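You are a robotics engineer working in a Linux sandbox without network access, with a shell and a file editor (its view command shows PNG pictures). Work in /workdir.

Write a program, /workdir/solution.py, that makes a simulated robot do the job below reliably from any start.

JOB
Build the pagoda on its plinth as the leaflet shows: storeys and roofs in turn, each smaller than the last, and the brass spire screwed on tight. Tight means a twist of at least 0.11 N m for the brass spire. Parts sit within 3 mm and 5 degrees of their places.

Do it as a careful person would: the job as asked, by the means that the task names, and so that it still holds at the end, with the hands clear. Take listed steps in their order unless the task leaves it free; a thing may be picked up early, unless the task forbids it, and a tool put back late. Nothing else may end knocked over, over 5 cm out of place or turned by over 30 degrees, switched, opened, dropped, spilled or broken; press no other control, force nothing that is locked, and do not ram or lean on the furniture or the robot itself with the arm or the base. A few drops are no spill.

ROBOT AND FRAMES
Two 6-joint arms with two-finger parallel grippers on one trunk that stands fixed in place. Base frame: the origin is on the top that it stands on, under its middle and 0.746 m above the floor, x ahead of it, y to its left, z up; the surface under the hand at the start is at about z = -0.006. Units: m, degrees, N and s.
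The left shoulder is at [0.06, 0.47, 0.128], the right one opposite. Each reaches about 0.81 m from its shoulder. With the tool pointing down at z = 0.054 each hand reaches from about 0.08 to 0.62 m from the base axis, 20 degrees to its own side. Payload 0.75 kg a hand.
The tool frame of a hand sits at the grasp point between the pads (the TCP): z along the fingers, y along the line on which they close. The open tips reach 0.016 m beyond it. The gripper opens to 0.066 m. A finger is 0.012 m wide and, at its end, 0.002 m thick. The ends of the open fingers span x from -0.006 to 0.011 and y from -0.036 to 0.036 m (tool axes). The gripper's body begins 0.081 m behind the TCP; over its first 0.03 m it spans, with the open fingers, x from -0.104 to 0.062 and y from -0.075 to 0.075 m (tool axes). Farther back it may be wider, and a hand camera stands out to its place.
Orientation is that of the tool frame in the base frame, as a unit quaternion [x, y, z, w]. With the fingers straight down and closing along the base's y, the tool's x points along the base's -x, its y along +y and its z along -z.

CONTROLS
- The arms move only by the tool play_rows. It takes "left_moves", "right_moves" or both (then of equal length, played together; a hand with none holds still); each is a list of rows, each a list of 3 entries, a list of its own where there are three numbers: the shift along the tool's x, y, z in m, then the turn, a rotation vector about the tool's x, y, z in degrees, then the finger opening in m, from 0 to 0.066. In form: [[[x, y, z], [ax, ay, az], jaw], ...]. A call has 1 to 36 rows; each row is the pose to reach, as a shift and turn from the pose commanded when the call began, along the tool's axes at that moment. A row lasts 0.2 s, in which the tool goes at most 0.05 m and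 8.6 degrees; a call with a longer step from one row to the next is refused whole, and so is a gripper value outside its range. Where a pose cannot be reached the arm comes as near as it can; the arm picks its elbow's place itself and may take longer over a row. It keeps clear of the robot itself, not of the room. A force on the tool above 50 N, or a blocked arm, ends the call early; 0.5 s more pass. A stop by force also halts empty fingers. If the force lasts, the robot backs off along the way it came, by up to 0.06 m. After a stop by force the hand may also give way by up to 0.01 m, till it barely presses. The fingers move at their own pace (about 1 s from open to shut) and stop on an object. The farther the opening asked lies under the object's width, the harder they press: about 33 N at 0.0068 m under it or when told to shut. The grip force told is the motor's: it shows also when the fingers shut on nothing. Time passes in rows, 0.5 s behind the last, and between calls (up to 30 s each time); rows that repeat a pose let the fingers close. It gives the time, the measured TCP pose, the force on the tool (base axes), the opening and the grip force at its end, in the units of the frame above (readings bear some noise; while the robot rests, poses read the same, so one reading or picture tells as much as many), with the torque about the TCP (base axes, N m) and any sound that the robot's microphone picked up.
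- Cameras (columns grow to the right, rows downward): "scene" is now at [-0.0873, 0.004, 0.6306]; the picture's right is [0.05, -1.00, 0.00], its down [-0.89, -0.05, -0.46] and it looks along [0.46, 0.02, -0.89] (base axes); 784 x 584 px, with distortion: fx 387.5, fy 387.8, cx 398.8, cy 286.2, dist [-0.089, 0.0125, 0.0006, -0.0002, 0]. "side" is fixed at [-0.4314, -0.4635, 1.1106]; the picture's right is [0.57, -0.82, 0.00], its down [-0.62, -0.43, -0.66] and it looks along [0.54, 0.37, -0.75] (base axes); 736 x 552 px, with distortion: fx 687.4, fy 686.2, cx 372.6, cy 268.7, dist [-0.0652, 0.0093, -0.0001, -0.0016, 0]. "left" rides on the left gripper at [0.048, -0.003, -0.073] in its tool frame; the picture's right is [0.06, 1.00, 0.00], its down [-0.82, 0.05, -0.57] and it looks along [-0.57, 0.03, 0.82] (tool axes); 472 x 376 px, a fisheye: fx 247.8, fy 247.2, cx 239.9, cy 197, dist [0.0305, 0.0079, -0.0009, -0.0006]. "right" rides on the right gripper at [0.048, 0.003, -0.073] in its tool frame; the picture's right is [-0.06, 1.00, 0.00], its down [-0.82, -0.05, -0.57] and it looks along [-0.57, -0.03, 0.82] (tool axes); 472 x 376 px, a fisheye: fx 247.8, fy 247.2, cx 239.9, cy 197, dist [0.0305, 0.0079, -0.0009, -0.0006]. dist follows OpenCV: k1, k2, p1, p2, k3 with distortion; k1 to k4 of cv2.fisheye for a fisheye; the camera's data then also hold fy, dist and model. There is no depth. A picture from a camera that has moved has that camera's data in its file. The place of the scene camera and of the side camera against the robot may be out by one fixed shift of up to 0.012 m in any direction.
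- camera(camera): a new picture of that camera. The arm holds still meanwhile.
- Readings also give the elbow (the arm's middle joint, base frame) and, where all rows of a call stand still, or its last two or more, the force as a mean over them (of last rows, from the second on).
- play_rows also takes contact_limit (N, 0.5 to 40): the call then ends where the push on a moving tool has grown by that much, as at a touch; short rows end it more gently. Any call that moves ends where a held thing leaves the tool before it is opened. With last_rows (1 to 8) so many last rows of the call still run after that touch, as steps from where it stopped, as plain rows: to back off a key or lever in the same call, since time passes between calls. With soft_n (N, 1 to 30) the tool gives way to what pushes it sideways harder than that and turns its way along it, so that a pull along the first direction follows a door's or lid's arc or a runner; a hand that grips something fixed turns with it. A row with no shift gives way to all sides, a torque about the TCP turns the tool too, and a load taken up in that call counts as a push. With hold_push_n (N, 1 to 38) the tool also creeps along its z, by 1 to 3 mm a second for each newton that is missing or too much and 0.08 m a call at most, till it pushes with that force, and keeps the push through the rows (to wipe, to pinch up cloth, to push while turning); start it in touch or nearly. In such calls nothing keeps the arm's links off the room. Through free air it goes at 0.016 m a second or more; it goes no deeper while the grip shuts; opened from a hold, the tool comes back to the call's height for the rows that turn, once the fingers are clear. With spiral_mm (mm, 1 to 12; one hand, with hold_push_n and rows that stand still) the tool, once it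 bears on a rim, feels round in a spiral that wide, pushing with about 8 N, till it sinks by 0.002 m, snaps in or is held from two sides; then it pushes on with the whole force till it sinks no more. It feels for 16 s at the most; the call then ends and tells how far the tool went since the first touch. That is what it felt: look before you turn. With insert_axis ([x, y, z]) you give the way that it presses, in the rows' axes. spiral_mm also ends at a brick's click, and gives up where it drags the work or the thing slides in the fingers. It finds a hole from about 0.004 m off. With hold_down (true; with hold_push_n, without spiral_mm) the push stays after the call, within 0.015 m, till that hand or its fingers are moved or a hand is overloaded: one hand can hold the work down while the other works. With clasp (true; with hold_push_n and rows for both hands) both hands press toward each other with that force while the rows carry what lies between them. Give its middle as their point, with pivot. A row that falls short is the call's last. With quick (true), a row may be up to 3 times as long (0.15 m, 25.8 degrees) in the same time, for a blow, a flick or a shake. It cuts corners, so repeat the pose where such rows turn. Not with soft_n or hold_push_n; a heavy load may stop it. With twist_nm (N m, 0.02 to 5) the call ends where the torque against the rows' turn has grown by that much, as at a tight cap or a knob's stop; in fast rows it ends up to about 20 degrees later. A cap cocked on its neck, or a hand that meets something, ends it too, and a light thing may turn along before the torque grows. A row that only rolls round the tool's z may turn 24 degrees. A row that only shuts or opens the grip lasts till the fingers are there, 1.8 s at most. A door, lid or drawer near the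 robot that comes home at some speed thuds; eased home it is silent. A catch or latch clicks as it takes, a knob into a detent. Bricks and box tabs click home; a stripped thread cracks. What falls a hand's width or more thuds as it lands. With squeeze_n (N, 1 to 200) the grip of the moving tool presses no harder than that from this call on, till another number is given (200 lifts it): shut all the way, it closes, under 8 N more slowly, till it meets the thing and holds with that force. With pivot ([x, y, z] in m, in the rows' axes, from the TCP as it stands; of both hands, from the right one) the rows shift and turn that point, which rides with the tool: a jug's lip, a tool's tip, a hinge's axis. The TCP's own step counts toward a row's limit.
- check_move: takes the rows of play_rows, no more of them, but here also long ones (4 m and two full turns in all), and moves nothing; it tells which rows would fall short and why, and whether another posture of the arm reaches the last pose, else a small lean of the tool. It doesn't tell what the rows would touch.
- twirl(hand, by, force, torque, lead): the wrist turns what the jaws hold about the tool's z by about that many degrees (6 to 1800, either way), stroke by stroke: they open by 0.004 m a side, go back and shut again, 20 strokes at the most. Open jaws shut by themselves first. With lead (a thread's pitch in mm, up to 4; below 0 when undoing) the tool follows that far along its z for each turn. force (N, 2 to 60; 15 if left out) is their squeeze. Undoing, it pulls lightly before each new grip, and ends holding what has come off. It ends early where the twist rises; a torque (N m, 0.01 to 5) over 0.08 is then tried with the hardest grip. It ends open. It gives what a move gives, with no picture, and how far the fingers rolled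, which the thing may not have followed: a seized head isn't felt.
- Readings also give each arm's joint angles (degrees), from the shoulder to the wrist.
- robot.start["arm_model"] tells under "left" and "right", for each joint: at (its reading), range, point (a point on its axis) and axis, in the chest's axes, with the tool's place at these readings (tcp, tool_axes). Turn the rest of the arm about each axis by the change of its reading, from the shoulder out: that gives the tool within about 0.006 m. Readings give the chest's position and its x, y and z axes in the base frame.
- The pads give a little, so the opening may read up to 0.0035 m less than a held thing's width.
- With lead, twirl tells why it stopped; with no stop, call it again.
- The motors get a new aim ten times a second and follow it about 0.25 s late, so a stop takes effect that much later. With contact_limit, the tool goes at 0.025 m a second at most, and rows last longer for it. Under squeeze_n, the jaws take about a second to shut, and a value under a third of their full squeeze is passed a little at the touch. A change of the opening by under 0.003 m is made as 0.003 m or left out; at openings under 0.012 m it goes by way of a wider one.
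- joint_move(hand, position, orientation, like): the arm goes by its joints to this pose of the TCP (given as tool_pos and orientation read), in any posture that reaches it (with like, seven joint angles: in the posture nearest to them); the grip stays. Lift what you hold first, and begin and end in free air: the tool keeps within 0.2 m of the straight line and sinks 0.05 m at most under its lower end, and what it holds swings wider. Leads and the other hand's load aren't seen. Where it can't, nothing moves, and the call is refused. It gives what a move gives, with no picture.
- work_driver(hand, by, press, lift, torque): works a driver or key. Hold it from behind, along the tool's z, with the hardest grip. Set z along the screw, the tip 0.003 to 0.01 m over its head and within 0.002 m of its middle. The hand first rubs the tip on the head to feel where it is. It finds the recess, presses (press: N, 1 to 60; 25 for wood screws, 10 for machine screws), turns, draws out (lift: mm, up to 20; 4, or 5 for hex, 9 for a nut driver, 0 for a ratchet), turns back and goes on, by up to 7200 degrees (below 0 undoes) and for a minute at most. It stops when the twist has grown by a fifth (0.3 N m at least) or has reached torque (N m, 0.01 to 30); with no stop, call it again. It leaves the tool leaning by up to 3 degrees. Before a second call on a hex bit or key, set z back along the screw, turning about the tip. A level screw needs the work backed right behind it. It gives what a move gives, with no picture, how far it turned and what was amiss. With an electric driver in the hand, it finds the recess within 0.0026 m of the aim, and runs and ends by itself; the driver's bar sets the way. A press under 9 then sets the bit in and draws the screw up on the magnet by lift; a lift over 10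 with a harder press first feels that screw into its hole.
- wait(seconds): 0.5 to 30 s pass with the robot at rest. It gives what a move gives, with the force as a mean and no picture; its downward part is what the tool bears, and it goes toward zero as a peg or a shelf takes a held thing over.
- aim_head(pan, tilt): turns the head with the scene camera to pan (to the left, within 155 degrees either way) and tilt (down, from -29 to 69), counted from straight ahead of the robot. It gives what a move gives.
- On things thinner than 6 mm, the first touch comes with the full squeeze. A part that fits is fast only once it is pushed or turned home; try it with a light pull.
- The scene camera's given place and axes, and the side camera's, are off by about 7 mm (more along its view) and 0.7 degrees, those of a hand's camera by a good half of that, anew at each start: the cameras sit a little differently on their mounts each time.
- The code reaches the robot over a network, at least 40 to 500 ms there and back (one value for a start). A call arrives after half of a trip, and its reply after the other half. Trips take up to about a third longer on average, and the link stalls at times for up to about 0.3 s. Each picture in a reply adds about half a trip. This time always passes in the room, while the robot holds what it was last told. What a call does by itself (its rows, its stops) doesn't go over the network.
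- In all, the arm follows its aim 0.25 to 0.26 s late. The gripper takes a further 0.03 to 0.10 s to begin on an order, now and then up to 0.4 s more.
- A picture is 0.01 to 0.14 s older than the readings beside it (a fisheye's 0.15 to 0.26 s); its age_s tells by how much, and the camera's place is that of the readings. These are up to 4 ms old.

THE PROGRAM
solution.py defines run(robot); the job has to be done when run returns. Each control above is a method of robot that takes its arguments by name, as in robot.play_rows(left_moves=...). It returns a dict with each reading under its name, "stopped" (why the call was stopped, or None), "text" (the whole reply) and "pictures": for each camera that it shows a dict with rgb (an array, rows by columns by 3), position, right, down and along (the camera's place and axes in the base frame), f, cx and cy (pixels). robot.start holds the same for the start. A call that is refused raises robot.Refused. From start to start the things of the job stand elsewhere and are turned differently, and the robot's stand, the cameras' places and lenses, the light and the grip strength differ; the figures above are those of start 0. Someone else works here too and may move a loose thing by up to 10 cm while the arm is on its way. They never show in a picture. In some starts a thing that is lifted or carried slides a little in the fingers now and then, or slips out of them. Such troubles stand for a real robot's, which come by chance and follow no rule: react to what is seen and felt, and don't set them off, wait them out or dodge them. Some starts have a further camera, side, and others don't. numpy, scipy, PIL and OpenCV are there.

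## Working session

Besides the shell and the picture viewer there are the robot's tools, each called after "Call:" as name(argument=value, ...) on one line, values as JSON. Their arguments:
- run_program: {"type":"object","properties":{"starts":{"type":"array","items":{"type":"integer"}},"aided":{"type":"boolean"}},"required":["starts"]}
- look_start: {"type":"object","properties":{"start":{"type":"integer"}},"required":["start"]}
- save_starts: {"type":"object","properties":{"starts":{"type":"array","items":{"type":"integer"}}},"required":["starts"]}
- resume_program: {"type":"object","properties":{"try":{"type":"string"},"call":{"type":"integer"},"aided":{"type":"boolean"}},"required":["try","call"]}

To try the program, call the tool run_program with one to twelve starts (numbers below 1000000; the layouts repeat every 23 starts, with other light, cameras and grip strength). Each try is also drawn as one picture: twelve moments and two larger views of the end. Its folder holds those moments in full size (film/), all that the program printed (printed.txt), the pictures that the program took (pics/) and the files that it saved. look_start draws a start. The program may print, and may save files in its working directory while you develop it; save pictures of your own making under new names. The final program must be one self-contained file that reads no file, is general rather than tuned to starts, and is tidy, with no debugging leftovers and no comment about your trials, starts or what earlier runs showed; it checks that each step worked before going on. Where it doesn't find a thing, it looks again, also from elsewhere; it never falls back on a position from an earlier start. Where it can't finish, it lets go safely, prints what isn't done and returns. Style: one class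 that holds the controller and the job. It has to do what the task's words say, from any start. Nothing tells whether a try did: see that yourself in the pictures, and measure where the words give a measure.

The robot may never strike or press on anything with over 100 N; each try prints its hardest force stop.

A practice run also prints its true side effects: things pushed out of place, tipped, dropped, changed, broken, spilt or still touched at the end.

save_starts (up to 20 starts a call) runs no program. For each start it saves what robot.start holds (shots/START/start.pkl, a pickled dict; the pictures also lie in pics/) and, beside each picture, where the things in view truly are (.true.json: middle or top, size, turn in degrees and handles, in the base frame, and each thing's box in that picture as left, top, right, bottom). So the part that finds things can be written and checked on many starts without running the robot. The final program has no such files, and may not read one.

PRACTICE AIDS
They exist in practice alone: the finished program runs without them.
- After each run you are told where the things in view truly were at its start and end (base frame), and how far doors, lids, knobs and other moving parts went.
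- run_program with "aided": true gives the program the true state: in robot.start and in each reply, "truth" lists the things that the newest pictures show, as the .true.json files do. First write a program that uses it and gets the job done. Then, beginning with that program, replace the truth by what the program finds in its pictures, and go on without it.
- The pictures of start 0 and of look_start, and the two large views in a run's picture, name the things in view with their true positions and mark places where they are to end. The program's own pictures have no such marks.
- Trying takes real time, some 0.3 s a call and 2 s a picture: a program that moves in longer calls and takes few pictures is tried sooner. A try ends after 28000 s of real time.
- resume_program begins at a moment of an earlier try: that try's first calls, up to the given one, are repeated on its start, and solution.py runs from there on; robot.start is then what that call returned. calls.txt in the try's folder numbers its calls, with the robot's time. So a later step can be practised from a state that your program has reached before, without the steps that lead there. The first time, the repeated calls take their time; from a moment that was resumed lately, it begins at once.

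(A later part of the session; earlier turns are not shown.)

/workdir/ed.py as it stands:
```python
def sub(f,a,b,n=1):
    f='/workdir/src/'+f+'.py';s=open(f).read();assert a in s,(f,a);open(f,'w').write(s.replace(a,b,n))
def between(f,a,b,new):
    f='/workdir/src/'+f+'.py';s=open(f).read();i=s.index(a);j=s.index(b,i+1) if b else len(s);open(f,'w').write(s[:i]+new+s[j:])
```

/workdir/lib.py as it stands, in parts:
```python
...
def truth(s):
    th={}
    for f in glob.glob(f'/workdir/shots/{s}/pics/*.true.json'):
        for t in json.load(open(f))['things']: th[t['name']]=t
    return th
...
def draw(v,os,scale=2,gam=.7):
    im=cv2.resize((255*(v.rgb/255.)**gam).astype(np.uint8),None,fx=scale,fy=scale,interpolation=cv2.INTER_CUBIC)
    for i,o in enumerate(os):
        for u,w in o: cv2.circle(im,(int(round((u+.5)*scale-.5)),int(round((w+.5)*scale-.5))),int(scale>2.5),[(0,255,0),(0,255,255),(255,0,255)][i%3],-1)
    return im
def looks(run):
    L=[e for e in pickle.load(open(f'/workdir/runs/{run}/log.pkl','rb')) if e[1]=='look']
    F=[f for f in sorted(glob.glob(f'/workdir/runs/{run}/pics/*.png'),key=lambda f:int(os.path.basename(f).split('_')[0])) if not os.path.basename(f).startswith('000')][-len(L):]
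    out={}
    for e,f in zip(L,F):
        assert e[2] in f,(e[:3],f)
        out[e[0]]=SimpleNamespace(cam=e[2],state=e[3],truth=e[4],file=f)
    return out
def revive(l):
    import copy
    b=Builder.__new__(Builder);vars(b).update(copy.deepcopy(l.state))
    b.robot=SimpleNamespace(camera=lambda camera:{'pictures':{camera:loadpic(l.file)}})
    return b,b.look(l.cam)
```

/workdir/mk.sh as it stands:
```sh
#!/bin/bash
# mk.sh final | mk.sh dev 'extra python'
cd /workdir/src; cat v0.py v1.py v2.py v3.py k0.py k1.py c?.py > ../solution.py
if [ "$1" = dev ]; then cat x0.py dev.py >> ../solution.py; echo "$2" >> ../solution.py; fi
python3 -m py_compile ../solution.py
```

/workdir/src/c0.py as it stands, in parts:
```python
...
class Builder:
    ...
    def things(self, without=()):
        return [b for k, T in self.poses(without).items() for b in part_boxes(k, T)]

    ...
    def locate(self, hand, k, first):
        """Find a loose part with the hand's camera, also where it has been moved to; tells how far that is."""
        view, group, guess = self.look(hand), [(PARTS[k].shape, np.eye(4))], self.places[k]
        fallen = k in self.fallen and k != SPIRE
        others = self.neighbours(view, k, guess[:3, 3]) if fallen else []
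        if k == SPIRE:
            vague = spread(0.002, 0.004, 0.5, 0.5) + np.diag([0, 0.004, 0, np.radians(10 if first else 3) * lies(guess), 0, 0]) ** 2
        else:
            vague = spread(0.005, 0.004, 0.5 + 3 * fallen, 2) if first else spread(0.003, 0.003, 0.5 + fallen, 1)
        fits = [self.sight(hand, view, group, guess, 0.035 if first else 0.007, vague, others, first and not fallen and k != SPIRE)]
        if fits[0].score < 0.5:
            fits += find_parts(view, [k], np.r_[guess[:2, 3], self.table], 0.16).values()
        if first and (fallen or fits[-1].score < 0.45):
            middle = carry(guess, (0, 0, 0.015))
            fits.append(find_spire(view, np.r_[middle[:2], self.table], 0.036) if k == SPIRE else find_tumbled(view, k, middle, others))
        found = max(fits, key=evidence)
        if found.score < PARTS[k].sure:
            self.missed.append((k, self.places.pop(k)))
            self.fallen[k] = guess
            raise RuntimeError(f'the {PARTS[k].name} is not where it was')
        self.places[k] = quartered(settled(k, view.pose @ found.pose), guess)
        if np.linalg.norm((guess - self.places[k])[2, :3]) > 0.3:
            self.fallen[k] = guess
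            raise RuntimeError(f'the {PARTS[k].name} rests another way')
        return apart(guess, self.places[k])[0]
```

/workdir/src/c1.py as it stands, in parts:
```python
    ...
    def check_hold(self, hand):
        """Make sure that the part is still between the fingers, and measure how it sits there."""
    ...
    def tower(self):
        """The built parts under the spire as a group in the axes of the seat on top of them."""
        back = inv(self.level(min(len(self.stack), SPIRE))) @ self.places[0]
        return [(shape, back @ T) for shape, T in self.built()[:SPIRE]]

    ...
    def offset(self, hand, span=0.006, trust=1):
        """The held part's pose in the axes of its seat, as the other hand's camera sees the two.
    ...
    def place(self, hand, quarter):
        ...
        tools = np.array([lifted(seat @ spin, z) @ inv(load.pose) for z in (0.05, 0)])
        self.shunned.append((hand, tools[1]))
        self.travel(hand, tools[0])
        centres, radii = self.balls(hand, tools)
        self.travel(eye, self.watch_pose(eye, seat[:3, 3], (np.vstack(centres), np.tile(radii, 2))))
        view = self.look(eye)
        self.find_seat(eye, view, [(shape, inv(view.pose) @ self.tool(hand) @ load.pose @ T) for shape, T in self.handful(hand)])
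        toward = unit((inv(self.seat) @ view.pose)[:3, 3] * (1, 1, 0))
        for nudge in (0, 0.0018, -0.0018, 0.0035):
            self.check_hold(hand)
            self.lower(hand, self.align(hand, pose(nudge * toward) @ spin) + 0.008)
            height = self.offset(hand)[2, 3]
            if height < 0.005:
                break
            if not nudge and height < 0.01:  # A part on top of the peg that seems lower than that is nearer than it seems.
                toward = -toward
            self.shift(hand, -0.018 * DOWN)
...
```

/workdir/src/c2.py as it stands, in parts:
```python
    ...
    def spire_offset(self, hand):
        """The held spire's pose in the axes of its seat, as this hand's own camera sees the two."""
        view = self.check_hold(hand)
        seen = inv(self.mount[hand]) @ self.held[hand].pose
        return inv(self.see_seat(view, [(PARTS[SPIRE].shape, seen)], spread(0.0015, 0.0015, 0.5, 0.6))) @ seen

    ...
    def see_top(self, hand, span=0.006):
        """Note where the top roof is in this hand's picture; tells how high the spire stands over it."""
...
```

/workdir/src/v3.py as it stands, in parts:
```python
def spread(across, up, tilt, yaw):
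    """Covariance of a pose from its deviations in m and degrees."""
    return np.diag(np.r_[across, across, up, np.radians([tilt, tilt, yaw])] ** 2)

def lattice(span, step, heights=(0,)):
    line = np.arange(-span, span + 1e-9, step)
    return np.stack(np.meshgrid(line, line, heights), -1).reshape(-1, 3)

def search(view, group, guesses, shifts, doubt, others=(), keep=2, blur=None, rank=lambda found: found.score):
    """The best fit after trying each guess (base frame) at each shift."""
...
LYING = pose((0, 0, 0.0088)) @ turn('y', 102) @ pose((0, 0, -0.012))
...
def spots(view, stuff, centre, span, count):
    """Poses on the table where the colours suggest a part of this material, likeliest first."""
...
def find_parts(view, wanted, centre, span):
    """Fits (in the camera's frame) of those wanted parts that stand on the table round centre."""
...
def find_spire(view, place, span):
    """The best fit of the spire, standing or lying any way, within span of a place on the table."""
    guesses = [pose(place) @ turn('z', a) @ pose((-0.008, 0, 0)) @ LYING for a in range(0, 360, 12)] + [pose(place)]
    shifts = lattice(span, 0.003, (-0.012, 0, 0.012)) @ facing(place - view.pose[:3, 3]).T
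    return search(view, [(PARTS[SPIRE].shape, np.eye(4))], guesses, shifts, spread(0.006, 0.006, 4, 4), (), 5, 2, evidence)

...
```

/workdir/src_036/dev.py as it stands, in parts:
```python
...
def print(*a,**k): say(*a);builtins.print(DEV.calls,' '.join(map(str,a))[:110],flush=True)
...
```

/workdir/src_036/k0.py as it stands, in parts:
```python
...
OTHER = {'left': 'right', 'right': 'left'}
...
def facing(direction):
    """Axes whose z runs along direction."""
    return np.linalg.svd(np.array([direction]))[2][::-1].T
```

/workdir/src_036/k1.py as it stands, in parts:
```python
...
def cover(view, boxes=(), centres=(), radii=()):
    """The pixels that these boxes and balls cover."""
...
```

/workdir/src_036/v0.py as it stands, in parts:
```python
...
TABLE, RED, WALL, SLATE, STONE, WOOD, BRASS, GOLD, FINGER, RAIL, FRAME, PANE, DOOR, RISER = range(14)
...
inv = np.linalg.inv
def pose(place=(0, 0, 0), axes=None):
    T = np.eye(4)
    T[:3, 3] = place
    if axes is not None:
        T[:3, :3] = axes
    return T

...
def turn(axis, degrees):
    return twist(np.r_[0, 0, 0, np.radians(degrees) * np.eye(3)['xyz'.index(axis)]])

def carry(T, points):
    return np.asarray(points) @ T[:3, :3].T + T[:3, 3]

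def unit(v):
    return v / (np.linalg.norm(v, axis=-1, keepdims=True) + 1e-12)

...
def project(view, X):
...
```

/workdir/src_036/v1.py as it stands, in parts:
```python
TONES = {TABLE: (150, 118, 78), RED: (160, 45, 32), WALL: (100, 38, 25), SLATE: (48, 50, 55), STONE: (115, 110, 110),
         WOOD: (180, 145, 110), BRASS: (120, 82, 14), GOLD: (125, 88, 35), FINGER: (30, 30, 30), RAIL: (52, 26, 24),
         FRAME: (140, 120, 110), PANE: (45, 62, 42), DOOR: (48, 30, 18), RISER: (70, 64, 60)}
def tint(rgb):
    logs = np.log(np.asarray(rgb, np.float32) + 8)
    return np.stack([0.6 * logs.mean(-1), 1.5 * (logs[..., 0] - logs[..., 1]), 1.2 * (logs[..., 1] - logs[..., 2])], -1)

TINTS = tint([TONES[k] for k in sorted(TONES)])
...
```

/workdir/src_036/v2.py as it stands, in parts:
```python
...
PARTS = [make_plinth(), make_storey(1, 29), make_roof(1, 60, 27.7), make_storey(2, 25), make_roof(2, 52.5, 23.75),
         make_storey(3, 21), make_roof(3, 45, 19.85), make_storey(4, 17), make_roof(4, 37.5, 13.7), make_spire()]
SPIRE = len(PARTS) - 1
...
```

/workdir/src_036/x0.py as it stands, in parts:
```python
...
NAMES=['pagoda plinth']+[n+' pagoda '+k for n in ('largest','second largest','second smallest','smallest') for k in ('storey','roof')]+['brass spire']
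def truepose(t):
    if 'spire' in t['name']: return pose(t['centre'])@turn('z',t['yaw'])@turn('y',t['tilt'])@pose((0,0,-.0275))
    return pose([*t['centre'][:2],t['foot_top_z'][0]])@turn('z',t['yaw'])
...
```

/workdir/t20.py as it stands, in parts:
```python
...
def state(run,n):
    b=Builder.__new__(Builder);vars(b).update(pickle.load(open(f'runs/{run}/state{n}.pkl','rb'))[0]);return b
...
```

```bash
cd /workdir && cat > t43.py <<'E'
from lib import *
from multiprocessing import Pool
def job(run):
    L=looks(run);cs=sorted(L);out=[]
    for c,d in zip(cs,cs[1:]):
        l=L[c];h=l.cam
        if h=='scene' or d!=c+1 or L[d].cam!=OTHER[h]: continue
        load=l.state['held'][h]
        if not load or load.k==9 or load.k<5: continue
        k=load.k;b,v=revive(l);th=L[d].truth
        try:
            v=b.check_hold(h);load=b.held[h]
            seen=inv(b.mount[h])@load.pose
            b2,v2=revive(L[d]);off=b2.offset(h,.03)
            guess=v.pose@seen@inv(off);tower=b.tower()
            others=[(PARTS[k].shape,seen)]+[(s,inv(v.pose)@guess@T) for s,T in tower[:-4]]
            f=search(v,tower[-4:],[guess],lattice(.009,.0015),spread(.003,.002,.5,.6),others)
            own=inv(f.pose)@seen
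        except RuntimeError as e: continue
        R=b2.seat[:3,:3];tw=unit((inv(b2.seat)@v2.pose)[:3,3]*(1,1,0));ac=np.cross(tw,(0,0,1))
        tr=R.T@(truepose(th[NAMES[k]])[:3,3]-truepose(th[NAMES[k-1]])[:3,3]-(0,0,PARTS[k-1].rise))
        out.append((run,c,k,f.score,f.support,tr[2]*1e3,*[1e3*(o[:3,3]-tr)@a for o in (off,own) for a in (tw,ac)],np.linalg.norm(v2.pose[:3,3]-b2.seat[:3,3])))
    return out
runs=[r for r in sorted(os.listdir('runs')) if r[:3] in ('030','035','036') and '150' not in r]
with Pool(2) as P: R=sum(P.map(job,runs),[])
pickle.dump(R,open('/tmp/R.pkl','wb'))
for k in (5,6,7,8):
  for lo,hi in ((0,35),(35,70)):
    A=np.array([r[3:] for r in R if r[2]==k and lo<r[5]<hi])
    if len(A): print(k,hi,len(A),'score',np.percentile(A[:,0],[0,50]),'sup',np.percentile(A[:,1],[0,50]),'mean',A[:,3:7].mean(0),'rms',np.sqrt((A[:,3:7]**2).mean(0)),'max',np.abs(A[:,3:7]).max(0))
for r in R:
    if r[5]<35: print(r[:3],np.array(r[3:]))
E
python3 t43.py
```

```text
5 35 1 score [0.69 0.69] sup [52.99 52.99] mean [ 2.17 -1.28  1.57 -1.49] rms [2.17 1.28 1.57 1.49] max [2.17 1.28 1.57 1.49]
5 70 35 score [0.61 0.74] sup [24.34 96.79] mean [ 0.15 -0.07  0.17 -0.13] rms [1.03 0.5  0.8  0.87] max [2.45 1.32 3.05 2.38]
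6 35 1 score [0. 0.] sup [0. 0.] mean [-5.47  1.27 -5.47  1.27] rms [5.47 1.27 5.47 1.27] max [5.47 1.27 5.47 1.27]
6 70 34 score [0.   0.75] sup [ 0. 21.] mean [-0.39 -0.02  0.13 -0.06] rms [1.15 0.48 0.88 0.68] max [2.97 0.98 2.97 1.25]
7 35 4 score [0.83 0.83] sup [25.36 26.58] mean [-4.42 -0.06 -1.35  1.13] rms [4.66 0.27 1.67 1.81] max [5.93 0.37 2.35 2.51]
7 70 36 score [0.28 0.76] sup [  9.59 111.37] mean [-0.56  0.08  0.41 -0.2 ] rms [1.32 0.51 1.15 1.23] max [4.25 1.27 5.37 3.8 ]
8 35 7 score [0.   0.72] sup [ 0.   22.58] mean [-1.77 -0.27  0.06  1.07] rms [2.45 0.61 1.2  1.52] max [4.07 0.91 1.95 2.39]
8 70 35 score [0.   0.73] sup [  0.   131.82] mean [-0.63 -0.11  0.35  0.3 ] rms [1.58 0.49 1.2  0.77] max [5.65 1.03 3.23 1.71]
('030_start94', 300, 8) [ 0.    0.   22.   -1.95 -0.04 -1.95 -0.04  0.28]
('030_start96', 371, 8) [  0.72 141.35  22.98  -2.07   0.56   0.66   1.13   0.24]
('030_start97', 274, 7) [ 0.83 34.39 25.01 -2.32  0.37  0.23 -1.22  0.21]
('035_start148', 289, 8) [ 0.83 20.19 24.99 -3.4  -0.54 -0.48  2.39  0.25]
('035_start148', 305, 8) [ 0.83 22.58 31.   -1.4  -0.61  1.11  1.15  0.25]
('035_start148', 318, 8) [ 0.75 25.83 23.96 -4.07 -0.76 -1.18  2.01  0.25]
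('035_start151', 198, 5) [ 0.69 52.99 29.02  2.17 -1.28  1.57 -1.49  0.25]
('035_start155', 300, 8) [ 0.69 92.36 31.01 -1.08  0.42  0.65  1.72  0.24]
('036_start162', 297, 7) [ 0.84 26.76 24.94 -3.76 -0.08 -1.95  2.51  0.32]
('036_start162', 315, 7) [ 0.83 25.36 22.97 -5.93 -0.2  -2.35  1.3   0.32]
('036_start162', 329, 7) [ 0.84 26.41 26.95 -5.67 -0.34 -1.34  1.91  0.32]
('036_start163', 292, 8) [ 0.    0.   30.98  1.6  -0.91  1.6  -0.91  0.21]
('036_start182', 302, 6) [ 0.    0.   31.91 -5.47  1.27 -5.47  1.27  0.24]
```

```bash
cd /workdir && python3 - <<'E'
from ed import *
sub('c1',"for nudge in (0, 0.0018, -0.0018, 0.0035):","for nudge in (0, 0.002, 0.004, -0.002, -0.004):")
E
cat > t44.py <<'E'
from lib import *
import re
from multiprocessing import Pool
def job(run):
    L=looks(run);txt=open(f'runs/{run}/log.txt').read();out=[]
    for m in re.finditer(r'^(\d+) pick (\w+) 9',txt,re.M):
        c=min([k for k in L if k>int(m.group(1))],default=None)
        if c is None or L[c].cam=='scene': continue
        b,v=revive(L[c]);tr=truepose(L[c].truth[NAMES[9]])
        f=find_parts(v,[9],np.r_[tr[:2,3],b.table],.16).get(9)
        e=None if f is None else (1e3*np.linalg.norm(((v.pose@f.pose)-tr)[:2,3]),np.degrees(np.arccos((v.pose@f.pose)[:3,2]@tr[:3,2])),f.score)
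        try: b.locate(L[c].cam,9,True);msg=''
        except RuntimeError as x: msg=str(x)
        T=b.places.get(9)
        g=None if T is None else (1e3*np.linalg.norm((T-tr)[:2,3]),np.degrees(np.arccos(min(1,T[:3,2]@tr[:3,2]))))
        out.append((run,c,L[c].truth[NAMES[9]]['tilt'],e,g,msg))
    return out
runs=[r for r in sorted(os.listdir('runs')) if r[:3] in ('030','035','036') and '150' not in r]
with Pool(2) as P: R=sum(P.map(job,runs),[])
print(len(R),'min score',min(r[3][2] for r in R if r[3]))
for r in R:
    if r[5] or not r[3] or r[3][0]>20 or r[3][1]>15 or r[4][0]>20 or r[4][1]>15: print(r[:3],np.array(r[3]),np.array(r[4]),r[5])
E
python3 t44.py; ./mk.sh dev 'VERBOSE=False'
```

```text
111 min score 0.4391909424990274
('030_start94', 336, 102) [27.4  55.8   0.56] [26.88 54.24] 
('030_start95', 407, 102) [36.23 84.41  0.56] [36.06 84.75] 
('030_start97', 371, 101) [24.06 56.41  0.61] [23.86 55.89] 
('030_start99', 343, 102) [ 6.73 19.19  0.65] [ 6.39 14.05] 
('035_start145', 371, 101) [29.31 58.56  0.6 ] [28.69 56.55] 
('035_start154', 335, 102) [22.05 45.03  0.61] [21.73 42.98] 
('035_start155', 342, 0) [  6.25 103.82   0.72] [3.27 0.  ] 
('035_start159', 372, 102) [34.06 75.82  0.7 ] [34.08 75.8 ] 
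('035_start159', 376, 102) [35.35 75.81  0.76] [35.2  75.33] 
('035_start159', 401, 102) [32.29 71.16  0.63] [32.17 70.68] 
('036_start161', 349, 102) [34.74 62.42  0.8 ] [34.71 62.  ] the spire rests another way
('036_start161', 353, 102) [31.85 60.69  0.78] [31.61 61.47] 
('036_start161', 378, 102) [16.94 38.26  0.55] [16.41 35.01] 
('036_start166', 323, 102) [ 5.47 18.96  0.68] [ 5.19 18.31] 
('036_start166', 327, 102) [ 2.93 17.14  0.52] [ 2.91 17.16] 
('036_start166', 350, 102) [14.64 37.2   0.71] [14.72 34.87] 
('036_start166', 447, 102) [ 53.71 145.64   0.68] [ 52.51 140.18] 
('036_start170', 302, 102) [ 3.57 15.16  0.63] [3.61 0.8 ] 
('036_start173', 327, 102) [ 3.04 15.38  0.54] [2.98 1.09] the spire rests another way
('036_start173', 331, 102) [3.11 6.61 0.53] [3.34 0.24] the spire rests another way
('036_start173', 335, 102) [ 3.74 14.87  0.53] [3.91 1.25] the spire rests another way
('036_start173', 348, 102) [ 8.82 14.84  0.5 ] [8.69 7.06] the spire rests another way
('036_start173', 353, 102) [2.54 5.09 0.53] [6.27 2.4 ] the spire rests another way
('036_start173', 357, 102) [ 5.82 15.38  0.53] [5.96 4.22] the spire rests another way
('036_start173', 361, 102) [12.76  0.71  0.44] [8.94 3.99] the spire rests another way
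('036_start173', 374, 102) None [3.14 2.05] the spire rests another way
('036_start173', 379, 102) [ 5.34 11.02  0.57] [5.31 1.18] the spire rests another way
('036_start173', 392, 102) None None the spire is not where it was
('036_start173', 397, 102) [ 2.44 13.68  0.52] [2.69 1.16] the spire rests another way
('036_start173', 410, 102) [3.61 4.06 0.67] [3.55 1.68] the spire rests another way
('036_start173', 415, 102) [3.18 7.61 0.47] [6.08 5.56] the spire rests another way
('036_start173', 428, 102) None None the spire is not where it was
('036_start173', 433, 102) None None the spire is not where it was
('036_start182', 511, 101) [27.   56.19  0.67] [27.05 55.96] 
('036_start182', 590, 102) [ 45.55 114.6    0.54] [ 44.76 112.48] 
('036_start183', 390, 102) [169.42  15.29   0.53] [27.94 71.54] 
('036_start183', 417, 102) [ 3.96 16.51  0.66] [4.84 4.27] 
```

```bash
cd /workdir && cat > t45.py <<'E'
from lib import *
ims=[]
for run,c in (('036_start173',392),('036_start173',428),('036_start173',433),('036_start183',390)):
    l=looks(run)[c];b,v=revive(l);tr=truepose(l.truth[NAMES[9]]);g=b.places[9]
    fs=[find_spire(v,T[:3,3],.018) for T in spots(v,BRASS,np.r_[tr[:2,3],b.table],.16,3)]+[find_spire(v,np.r_[carry(g,(0,0,.015))[:2],b.table],.036)]
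    print([(round(f.score,2),round(f.support)) for f in fs])
    ims.append(draw(v,[project(v,carry(f.pose,f.rim.points)) for f in fs if f.rim],3))
Image.fromarray(np.vstack([np.hstack(ims[i:i+2]) for i in (0,2)])).resize((1500,1195)).save('/tmp/m.jpg')
E
python3 t45.py
```

```text
[(np.float64(0.26), 89), (np.float64(0.29), 74)]
[(np.float64(0.32), 84), (np.float64(0.27), 77)]
[(np.float64(0.34), 81), (np.float64(0.19), 61), (np.float64(0.33), 119)]
[(np.float64(0.52), 185), (np.float64(0.53), 56), (np.float64(0.58), 193)]
```

View /tmp/m.jpg

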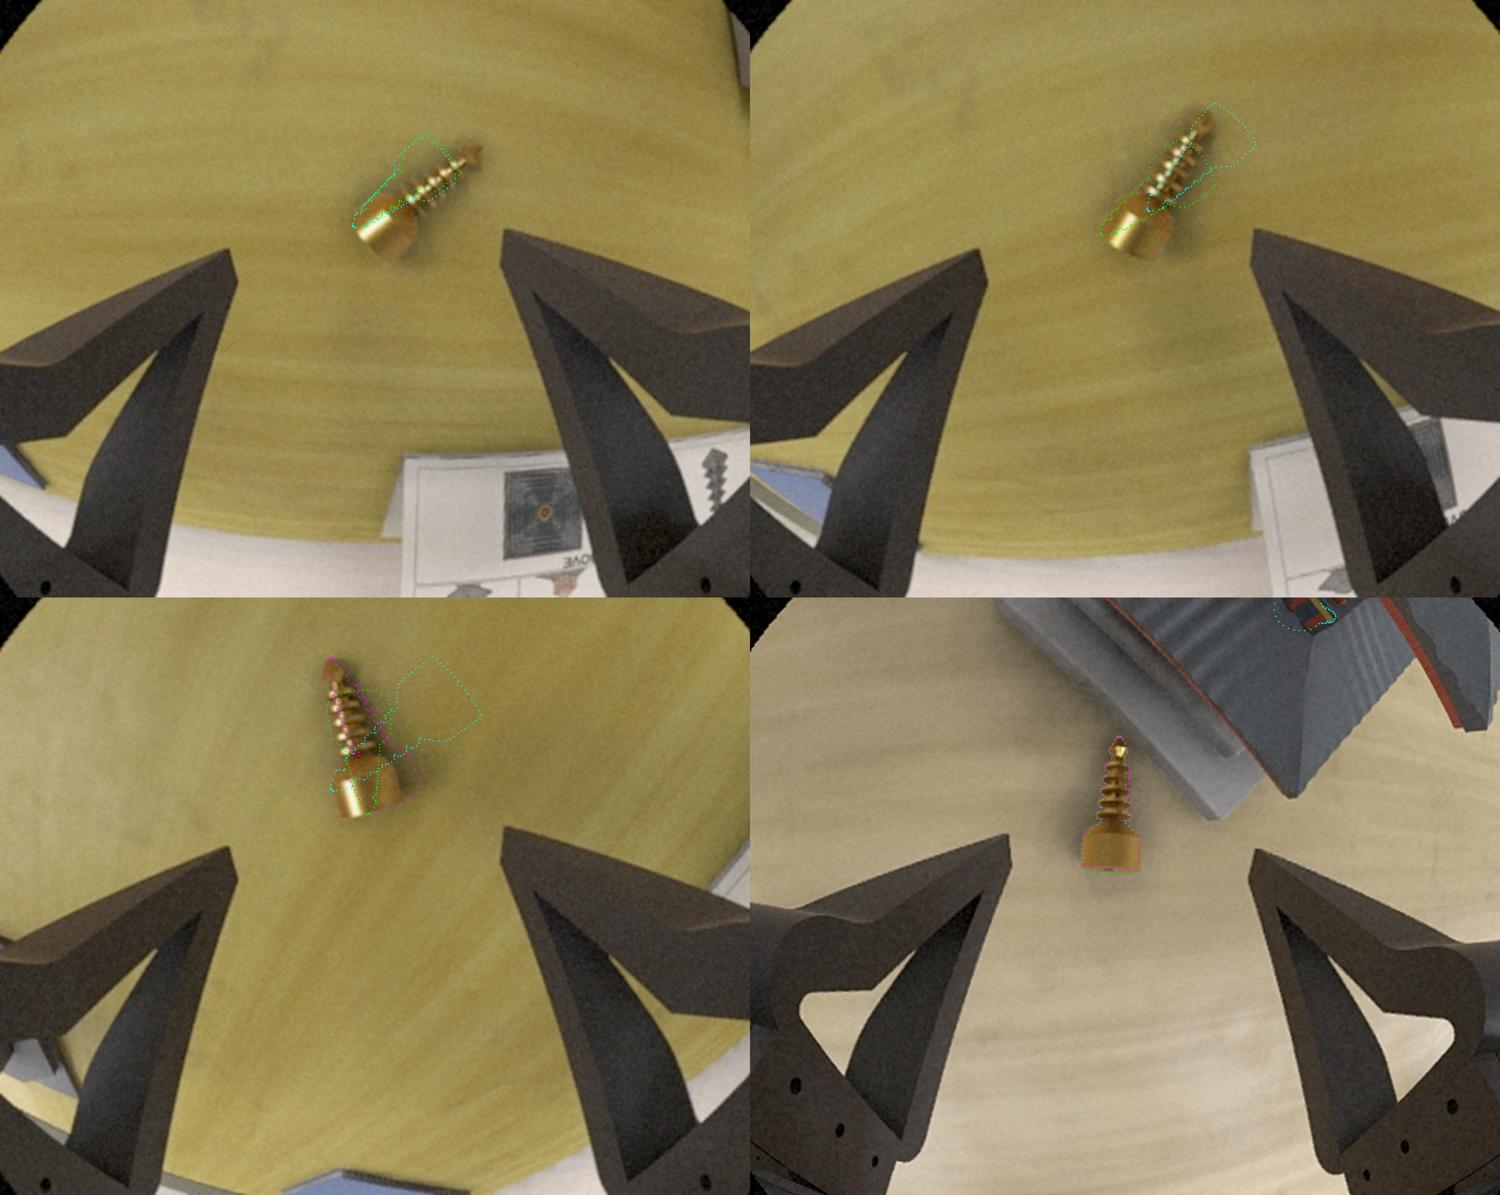

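```bash
cd /workdir && cat > t46.py <<'E'
from lib import *
import re,lib
from multiprocessing import Pool
tones=[(120,82,14),(120,70,20),(130,70,24),(110,58,22),(140,72,30),(125,62,28)]
def job(run):
    L=looks(run);txt=open(f'runs/{run}/log.txt').read();out=[]
    for m in re.finditer(r'^(\d+) pick (\w+) 9',txt,re.M):
        c=min([k for k in L if k>int(m.group(1))],default=None)
        if c is None or L[c].cam=='scene': continue
        b,v=revive(L[c]);p=np.array(L[c].truth[NAMES[9]]['centre']);row=[]
        for t in tones:
            TINTS[BRASS]=tint(t)
            f=find_spire(v,np.r_[p[:2],b.table],.03)
            e=np.linalg.norm((carry(v.pose@f.pose,(0,0,.0275))-p)[:2])
            row.append((f.score,e*1e3))
        out.append((run,c,L[c].truth[NAMES[9]]['tilt'],np.array(row)))
    return out
runs=[r for r in sorted(os.listdir('runs')) if r[:3] in ('030','035','036') and '150' not in r]
with Pool(2) as P: R=sum(P.map(job,runs,1),[])
for i,t in enumerate(tones):
    print(t,unit(tint(t)-TINTS[TABLE]),end=' ')
    for sel in (lambda r:'173' in r[0],lambda r:'173' not in r[0] and r[2]>45,lambda r:r[2]<45):
        A=np.array([r[3][i] for r in R if sel(r)]);print(np.percentile(A[:,0],[0,10,50]),'e %.1f'%np.median(A[:,1]),end=' | ')
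    print()
E
python3 t46.py
```

```text
(120, 82, 14) [-0.29  0.14  0.95] [0.29 0.31 0.5 ] e 3.9 | [0.36 0.55 0.61] e 3.4 | [0.59 0.71 0.79] e 2.1 | 
(120, 70, 20) [-0.38  0.43  0.82] [0.28 0.35 0.54] e 3.8 | [0.34 0.54 0.62] e 3.4 | [0.65 0.71 0.79] e 1.9 | 
(130, 70, 24) [-0.37  0.6   0.71] [0.29 0.33 0.54] e 3.8 | [0.34 0.51 0.61] e 3.4 | [0.68 0.72 0.78] e 1.9 | 
(110, 58, 22) [-0.48  0.65  0.59] [0.28 0.35 0.54] e 3.7 | [0.34 0.47 0.6 ] e 3.4 | [0.66 0.7  0.77] e 1.9 | 
(140, 72, 30) [-0.34  0.75  0.56] [0.28 0.34 0.54] e 3.0 | [0.33 0.47 0.59] e 3.5 | [0.66 0.7  0.76] e 1.9 | 
(125, 62, 28) [-0.42  0.8   0.43] [0.3  0.33 0.53] e 2.9 | [0.32 0.43 0.58] e 3.7 | [0.63 0.68 0.74] e 1.9 | 
```

```bash
cd /workdir && python3 - <<'E'
s=open('t46.py').read()
s=s.replace("tones=[(120,82,14),(120,70,20),(130,70,24),(110,58,22),(140,72,30),(125,62,28)]","""tones=[((120,70,20),5,2,.003),((120,70,20),10,2,.003),((120,70,20),5,1.3,.0015),((160,95,28),5,2,.003),((200,115,36),5,2,.003),((160,95,28),5,1.6,.002)]
def find_spire(view, place, span,keep,blur,step):
    guesses = [pose(place) @ turn('z', a) @ pose((-0.008, 0, 0)) @ LYING for a in range(0, 360, 12)] + [pose(place)]
    shifts = lattice(span, step, (-0.012, 0, 0.012)) @ facing(place - view.pose[:3, 3]).T
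    return search(view, [(PARTS[SPIRE].shape, np.eye(4))], guesses, shifts, spread(0.006, 0.006, 4, 4), (), keep, blur, evidence)
""").replace("tint(t)","tint(t[0])").replace("b.table],.03)","b.table],.024,*t[1:])")
s+="""
for r in R:
    if r[3][:,0].min()<.42: print(r[:3],r[3][:,0])
"""
open('t46.py','w').write(s)
E
timeout 560 python3 t46.py
```

```text
((120, 70, 20), 5, 2, 0.003) [-0.38  0.43  0.82] [0.28 0.35 0.54] e 3.8 | [0.34 0.54 0.62] e 3.4 | [0.65 0.71 0.79] e 1.9 | 
((120, 70, 20), 10, 2, 0.003) [-0.38  0.43  0.82] [0.28 0.35 0.54] e 3.8 | [0.36 0.53 0.62] e 3.4 | [0.65 0.71 0.79] e 1.9 | 
((120, 70, 20), 5, 1.3, 0.0015) [-0.38  0.43  0.82] [0.27 0.28 0.54] e 3.9 | [0.35 0.54 0.61] e 3.4 | [0.51 0.71 0.78] e 2.0 | 
((160, 95, 28), 5, 2, 0.003) [-0.22  0.43  0.88] [0.28 0.35 0.51] e 3.7 | [0.5  0.54 0.61] e 3.4 | [0.6  0.72 0.78] e 2.1 | 
((200, 115, 36), 5, 2, 0.003) [-0.09  0.5   0.86] [0.29 0.35 0.53] e 3.9 | [0.49 0.55 0.61] e 3.4 | [0.67 0.7  0.78] e 1.9 | 
((160, 95, 28), 5, 1.6, 0.002) [-0.22  0.43  0.88] [0.3  0.36 0.54] e 3.0 | [0.34 0.55 0.62] e 3.4 | [0.67 0.71 0.78] e 2.0 | 
('035_start145', 351, 102) [0.34 0.38 0.35 0.5  0.49 0.34]
('036_start166', 308, 102) [0.36 0.36 0.54 0.55 0.55 0.59]
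('036_start166', 327, 102) [0.42 0.42 0.51 0.51 0.52 0.51]
('036_start173', 374, 102) [0.42 0.42 0.27 0.42 0.44 0.43]
('036_start173', 392, 102) [0.36 0.36 0.35 0.37 0.4  0.38]
('036_start173', 428, 102) [0.28 0.28 0.29 0.28 0.31 0.3 ]
('036_start173', 433, 102) [0.33 0.33 0.28 0.35 0.29 0.35]
```

```bash
cd /workdir && cat > t47.py <<'E'
from lib import *
import re
from multiprocessing import Pool
def job(run):
    L=looks(run);txt=open(f'runs/{run}/log.txt').read();out=[]
    for m in re.finditer(r'^(\d+)  (spire|top) ',txt,re.M):
        c=int(m.group(1));row=[]
        for t in ((120,82,14),(175,102,31)):
            TINTS[BRASS]=tint(t);b,v=revive(L[c]);h=L[c].cam
            try: row.append(b.spire_offset(h)[:3,3]*1e3 if m.group(2)=='spire' else [0,0,b.see_top(h,.014)*1e3])
            except Exception as e: row.append([99]*3)
        out.append((m.group(2),run,c,np.array(row)))
    return out
runs=[r for r in sorted(os.listdir('runs')) if r[:3] in ('035','036') and '150' not in r]
with Pool(2) as P: R=sum(P.map(job,runs,1),[])
for kind in ('spire','top'):
    D=np.array([r[3][1]-r[3][0] for r in R if r[0]==kind]);print(kind,len(D),np.median(D,0),np.percentile(np.abs(D),95,0),np.abs(D).max(0))
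for r in R:
    if np.abs(r[3][1]-r[3][0]).max()>.7: print(r[:3],r[3].ravel())
E
timeout 560 python3 t47.py
```

```text
spire 119 [-0.    0.    0.01] [0.05 0.05 0.12] [0.14 0.1  0.25]
top 324 [ 0.  0. -0.] [0.   0.   0.12] [99.  99.  92.1]
('top', '036_start166', 501) [ 0.   0.   6.9 99.  99.  99. ]
```

```bash
cd /workdir && python3 - <<'E'
from ed import *
sub('v1',"BRASS: (120, 82, 14)","BRASS: (175, 102, 31)")
sub('c0',"""        if fits[0].score < 0.5:
""","""        if fits[0].score < 0.5:
            view.known = cover(view, self.things([k]))
""")
E
./mk.sh dev 'VERBOSE=False' && echo ok && sed -n '/^def cover/,/^$/p' src/k1.py
```

```text
ok
def cover(view, boxes=(), centres=(), radii=()):
    """The pixels that these boxes and balls cover."""
    mask, back = np.zeros(view.hidden.shape, np.uint8), inv(view.pose)
    corners = np.stack(np.meshgrid(*[(-1, 1)] * 3), -1).reshape(-1, 3)
    for b in boxes:
        X = carry(back @ b.pose, corners * b.half)
        if X[:, 2].min() > 0.02:
            cv2.fillConvexPoly(mask, cv2.convexHull(project(view, X).astype(np.int32)), 1)
    for centre, radius in zip(centres, radii):
        X = carry(back, centre)
        if X[2] > max(radius, 0.4 * np.linalg.norm(X)):
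            scale = view.focal[0] / (np.linalg.norm(X) if view.fisheye else X[2])
            cv2.circle(mask, project(view, X).astype(int).tolist(), int(radius * scale), 1, -1)
    return mask > 0
```

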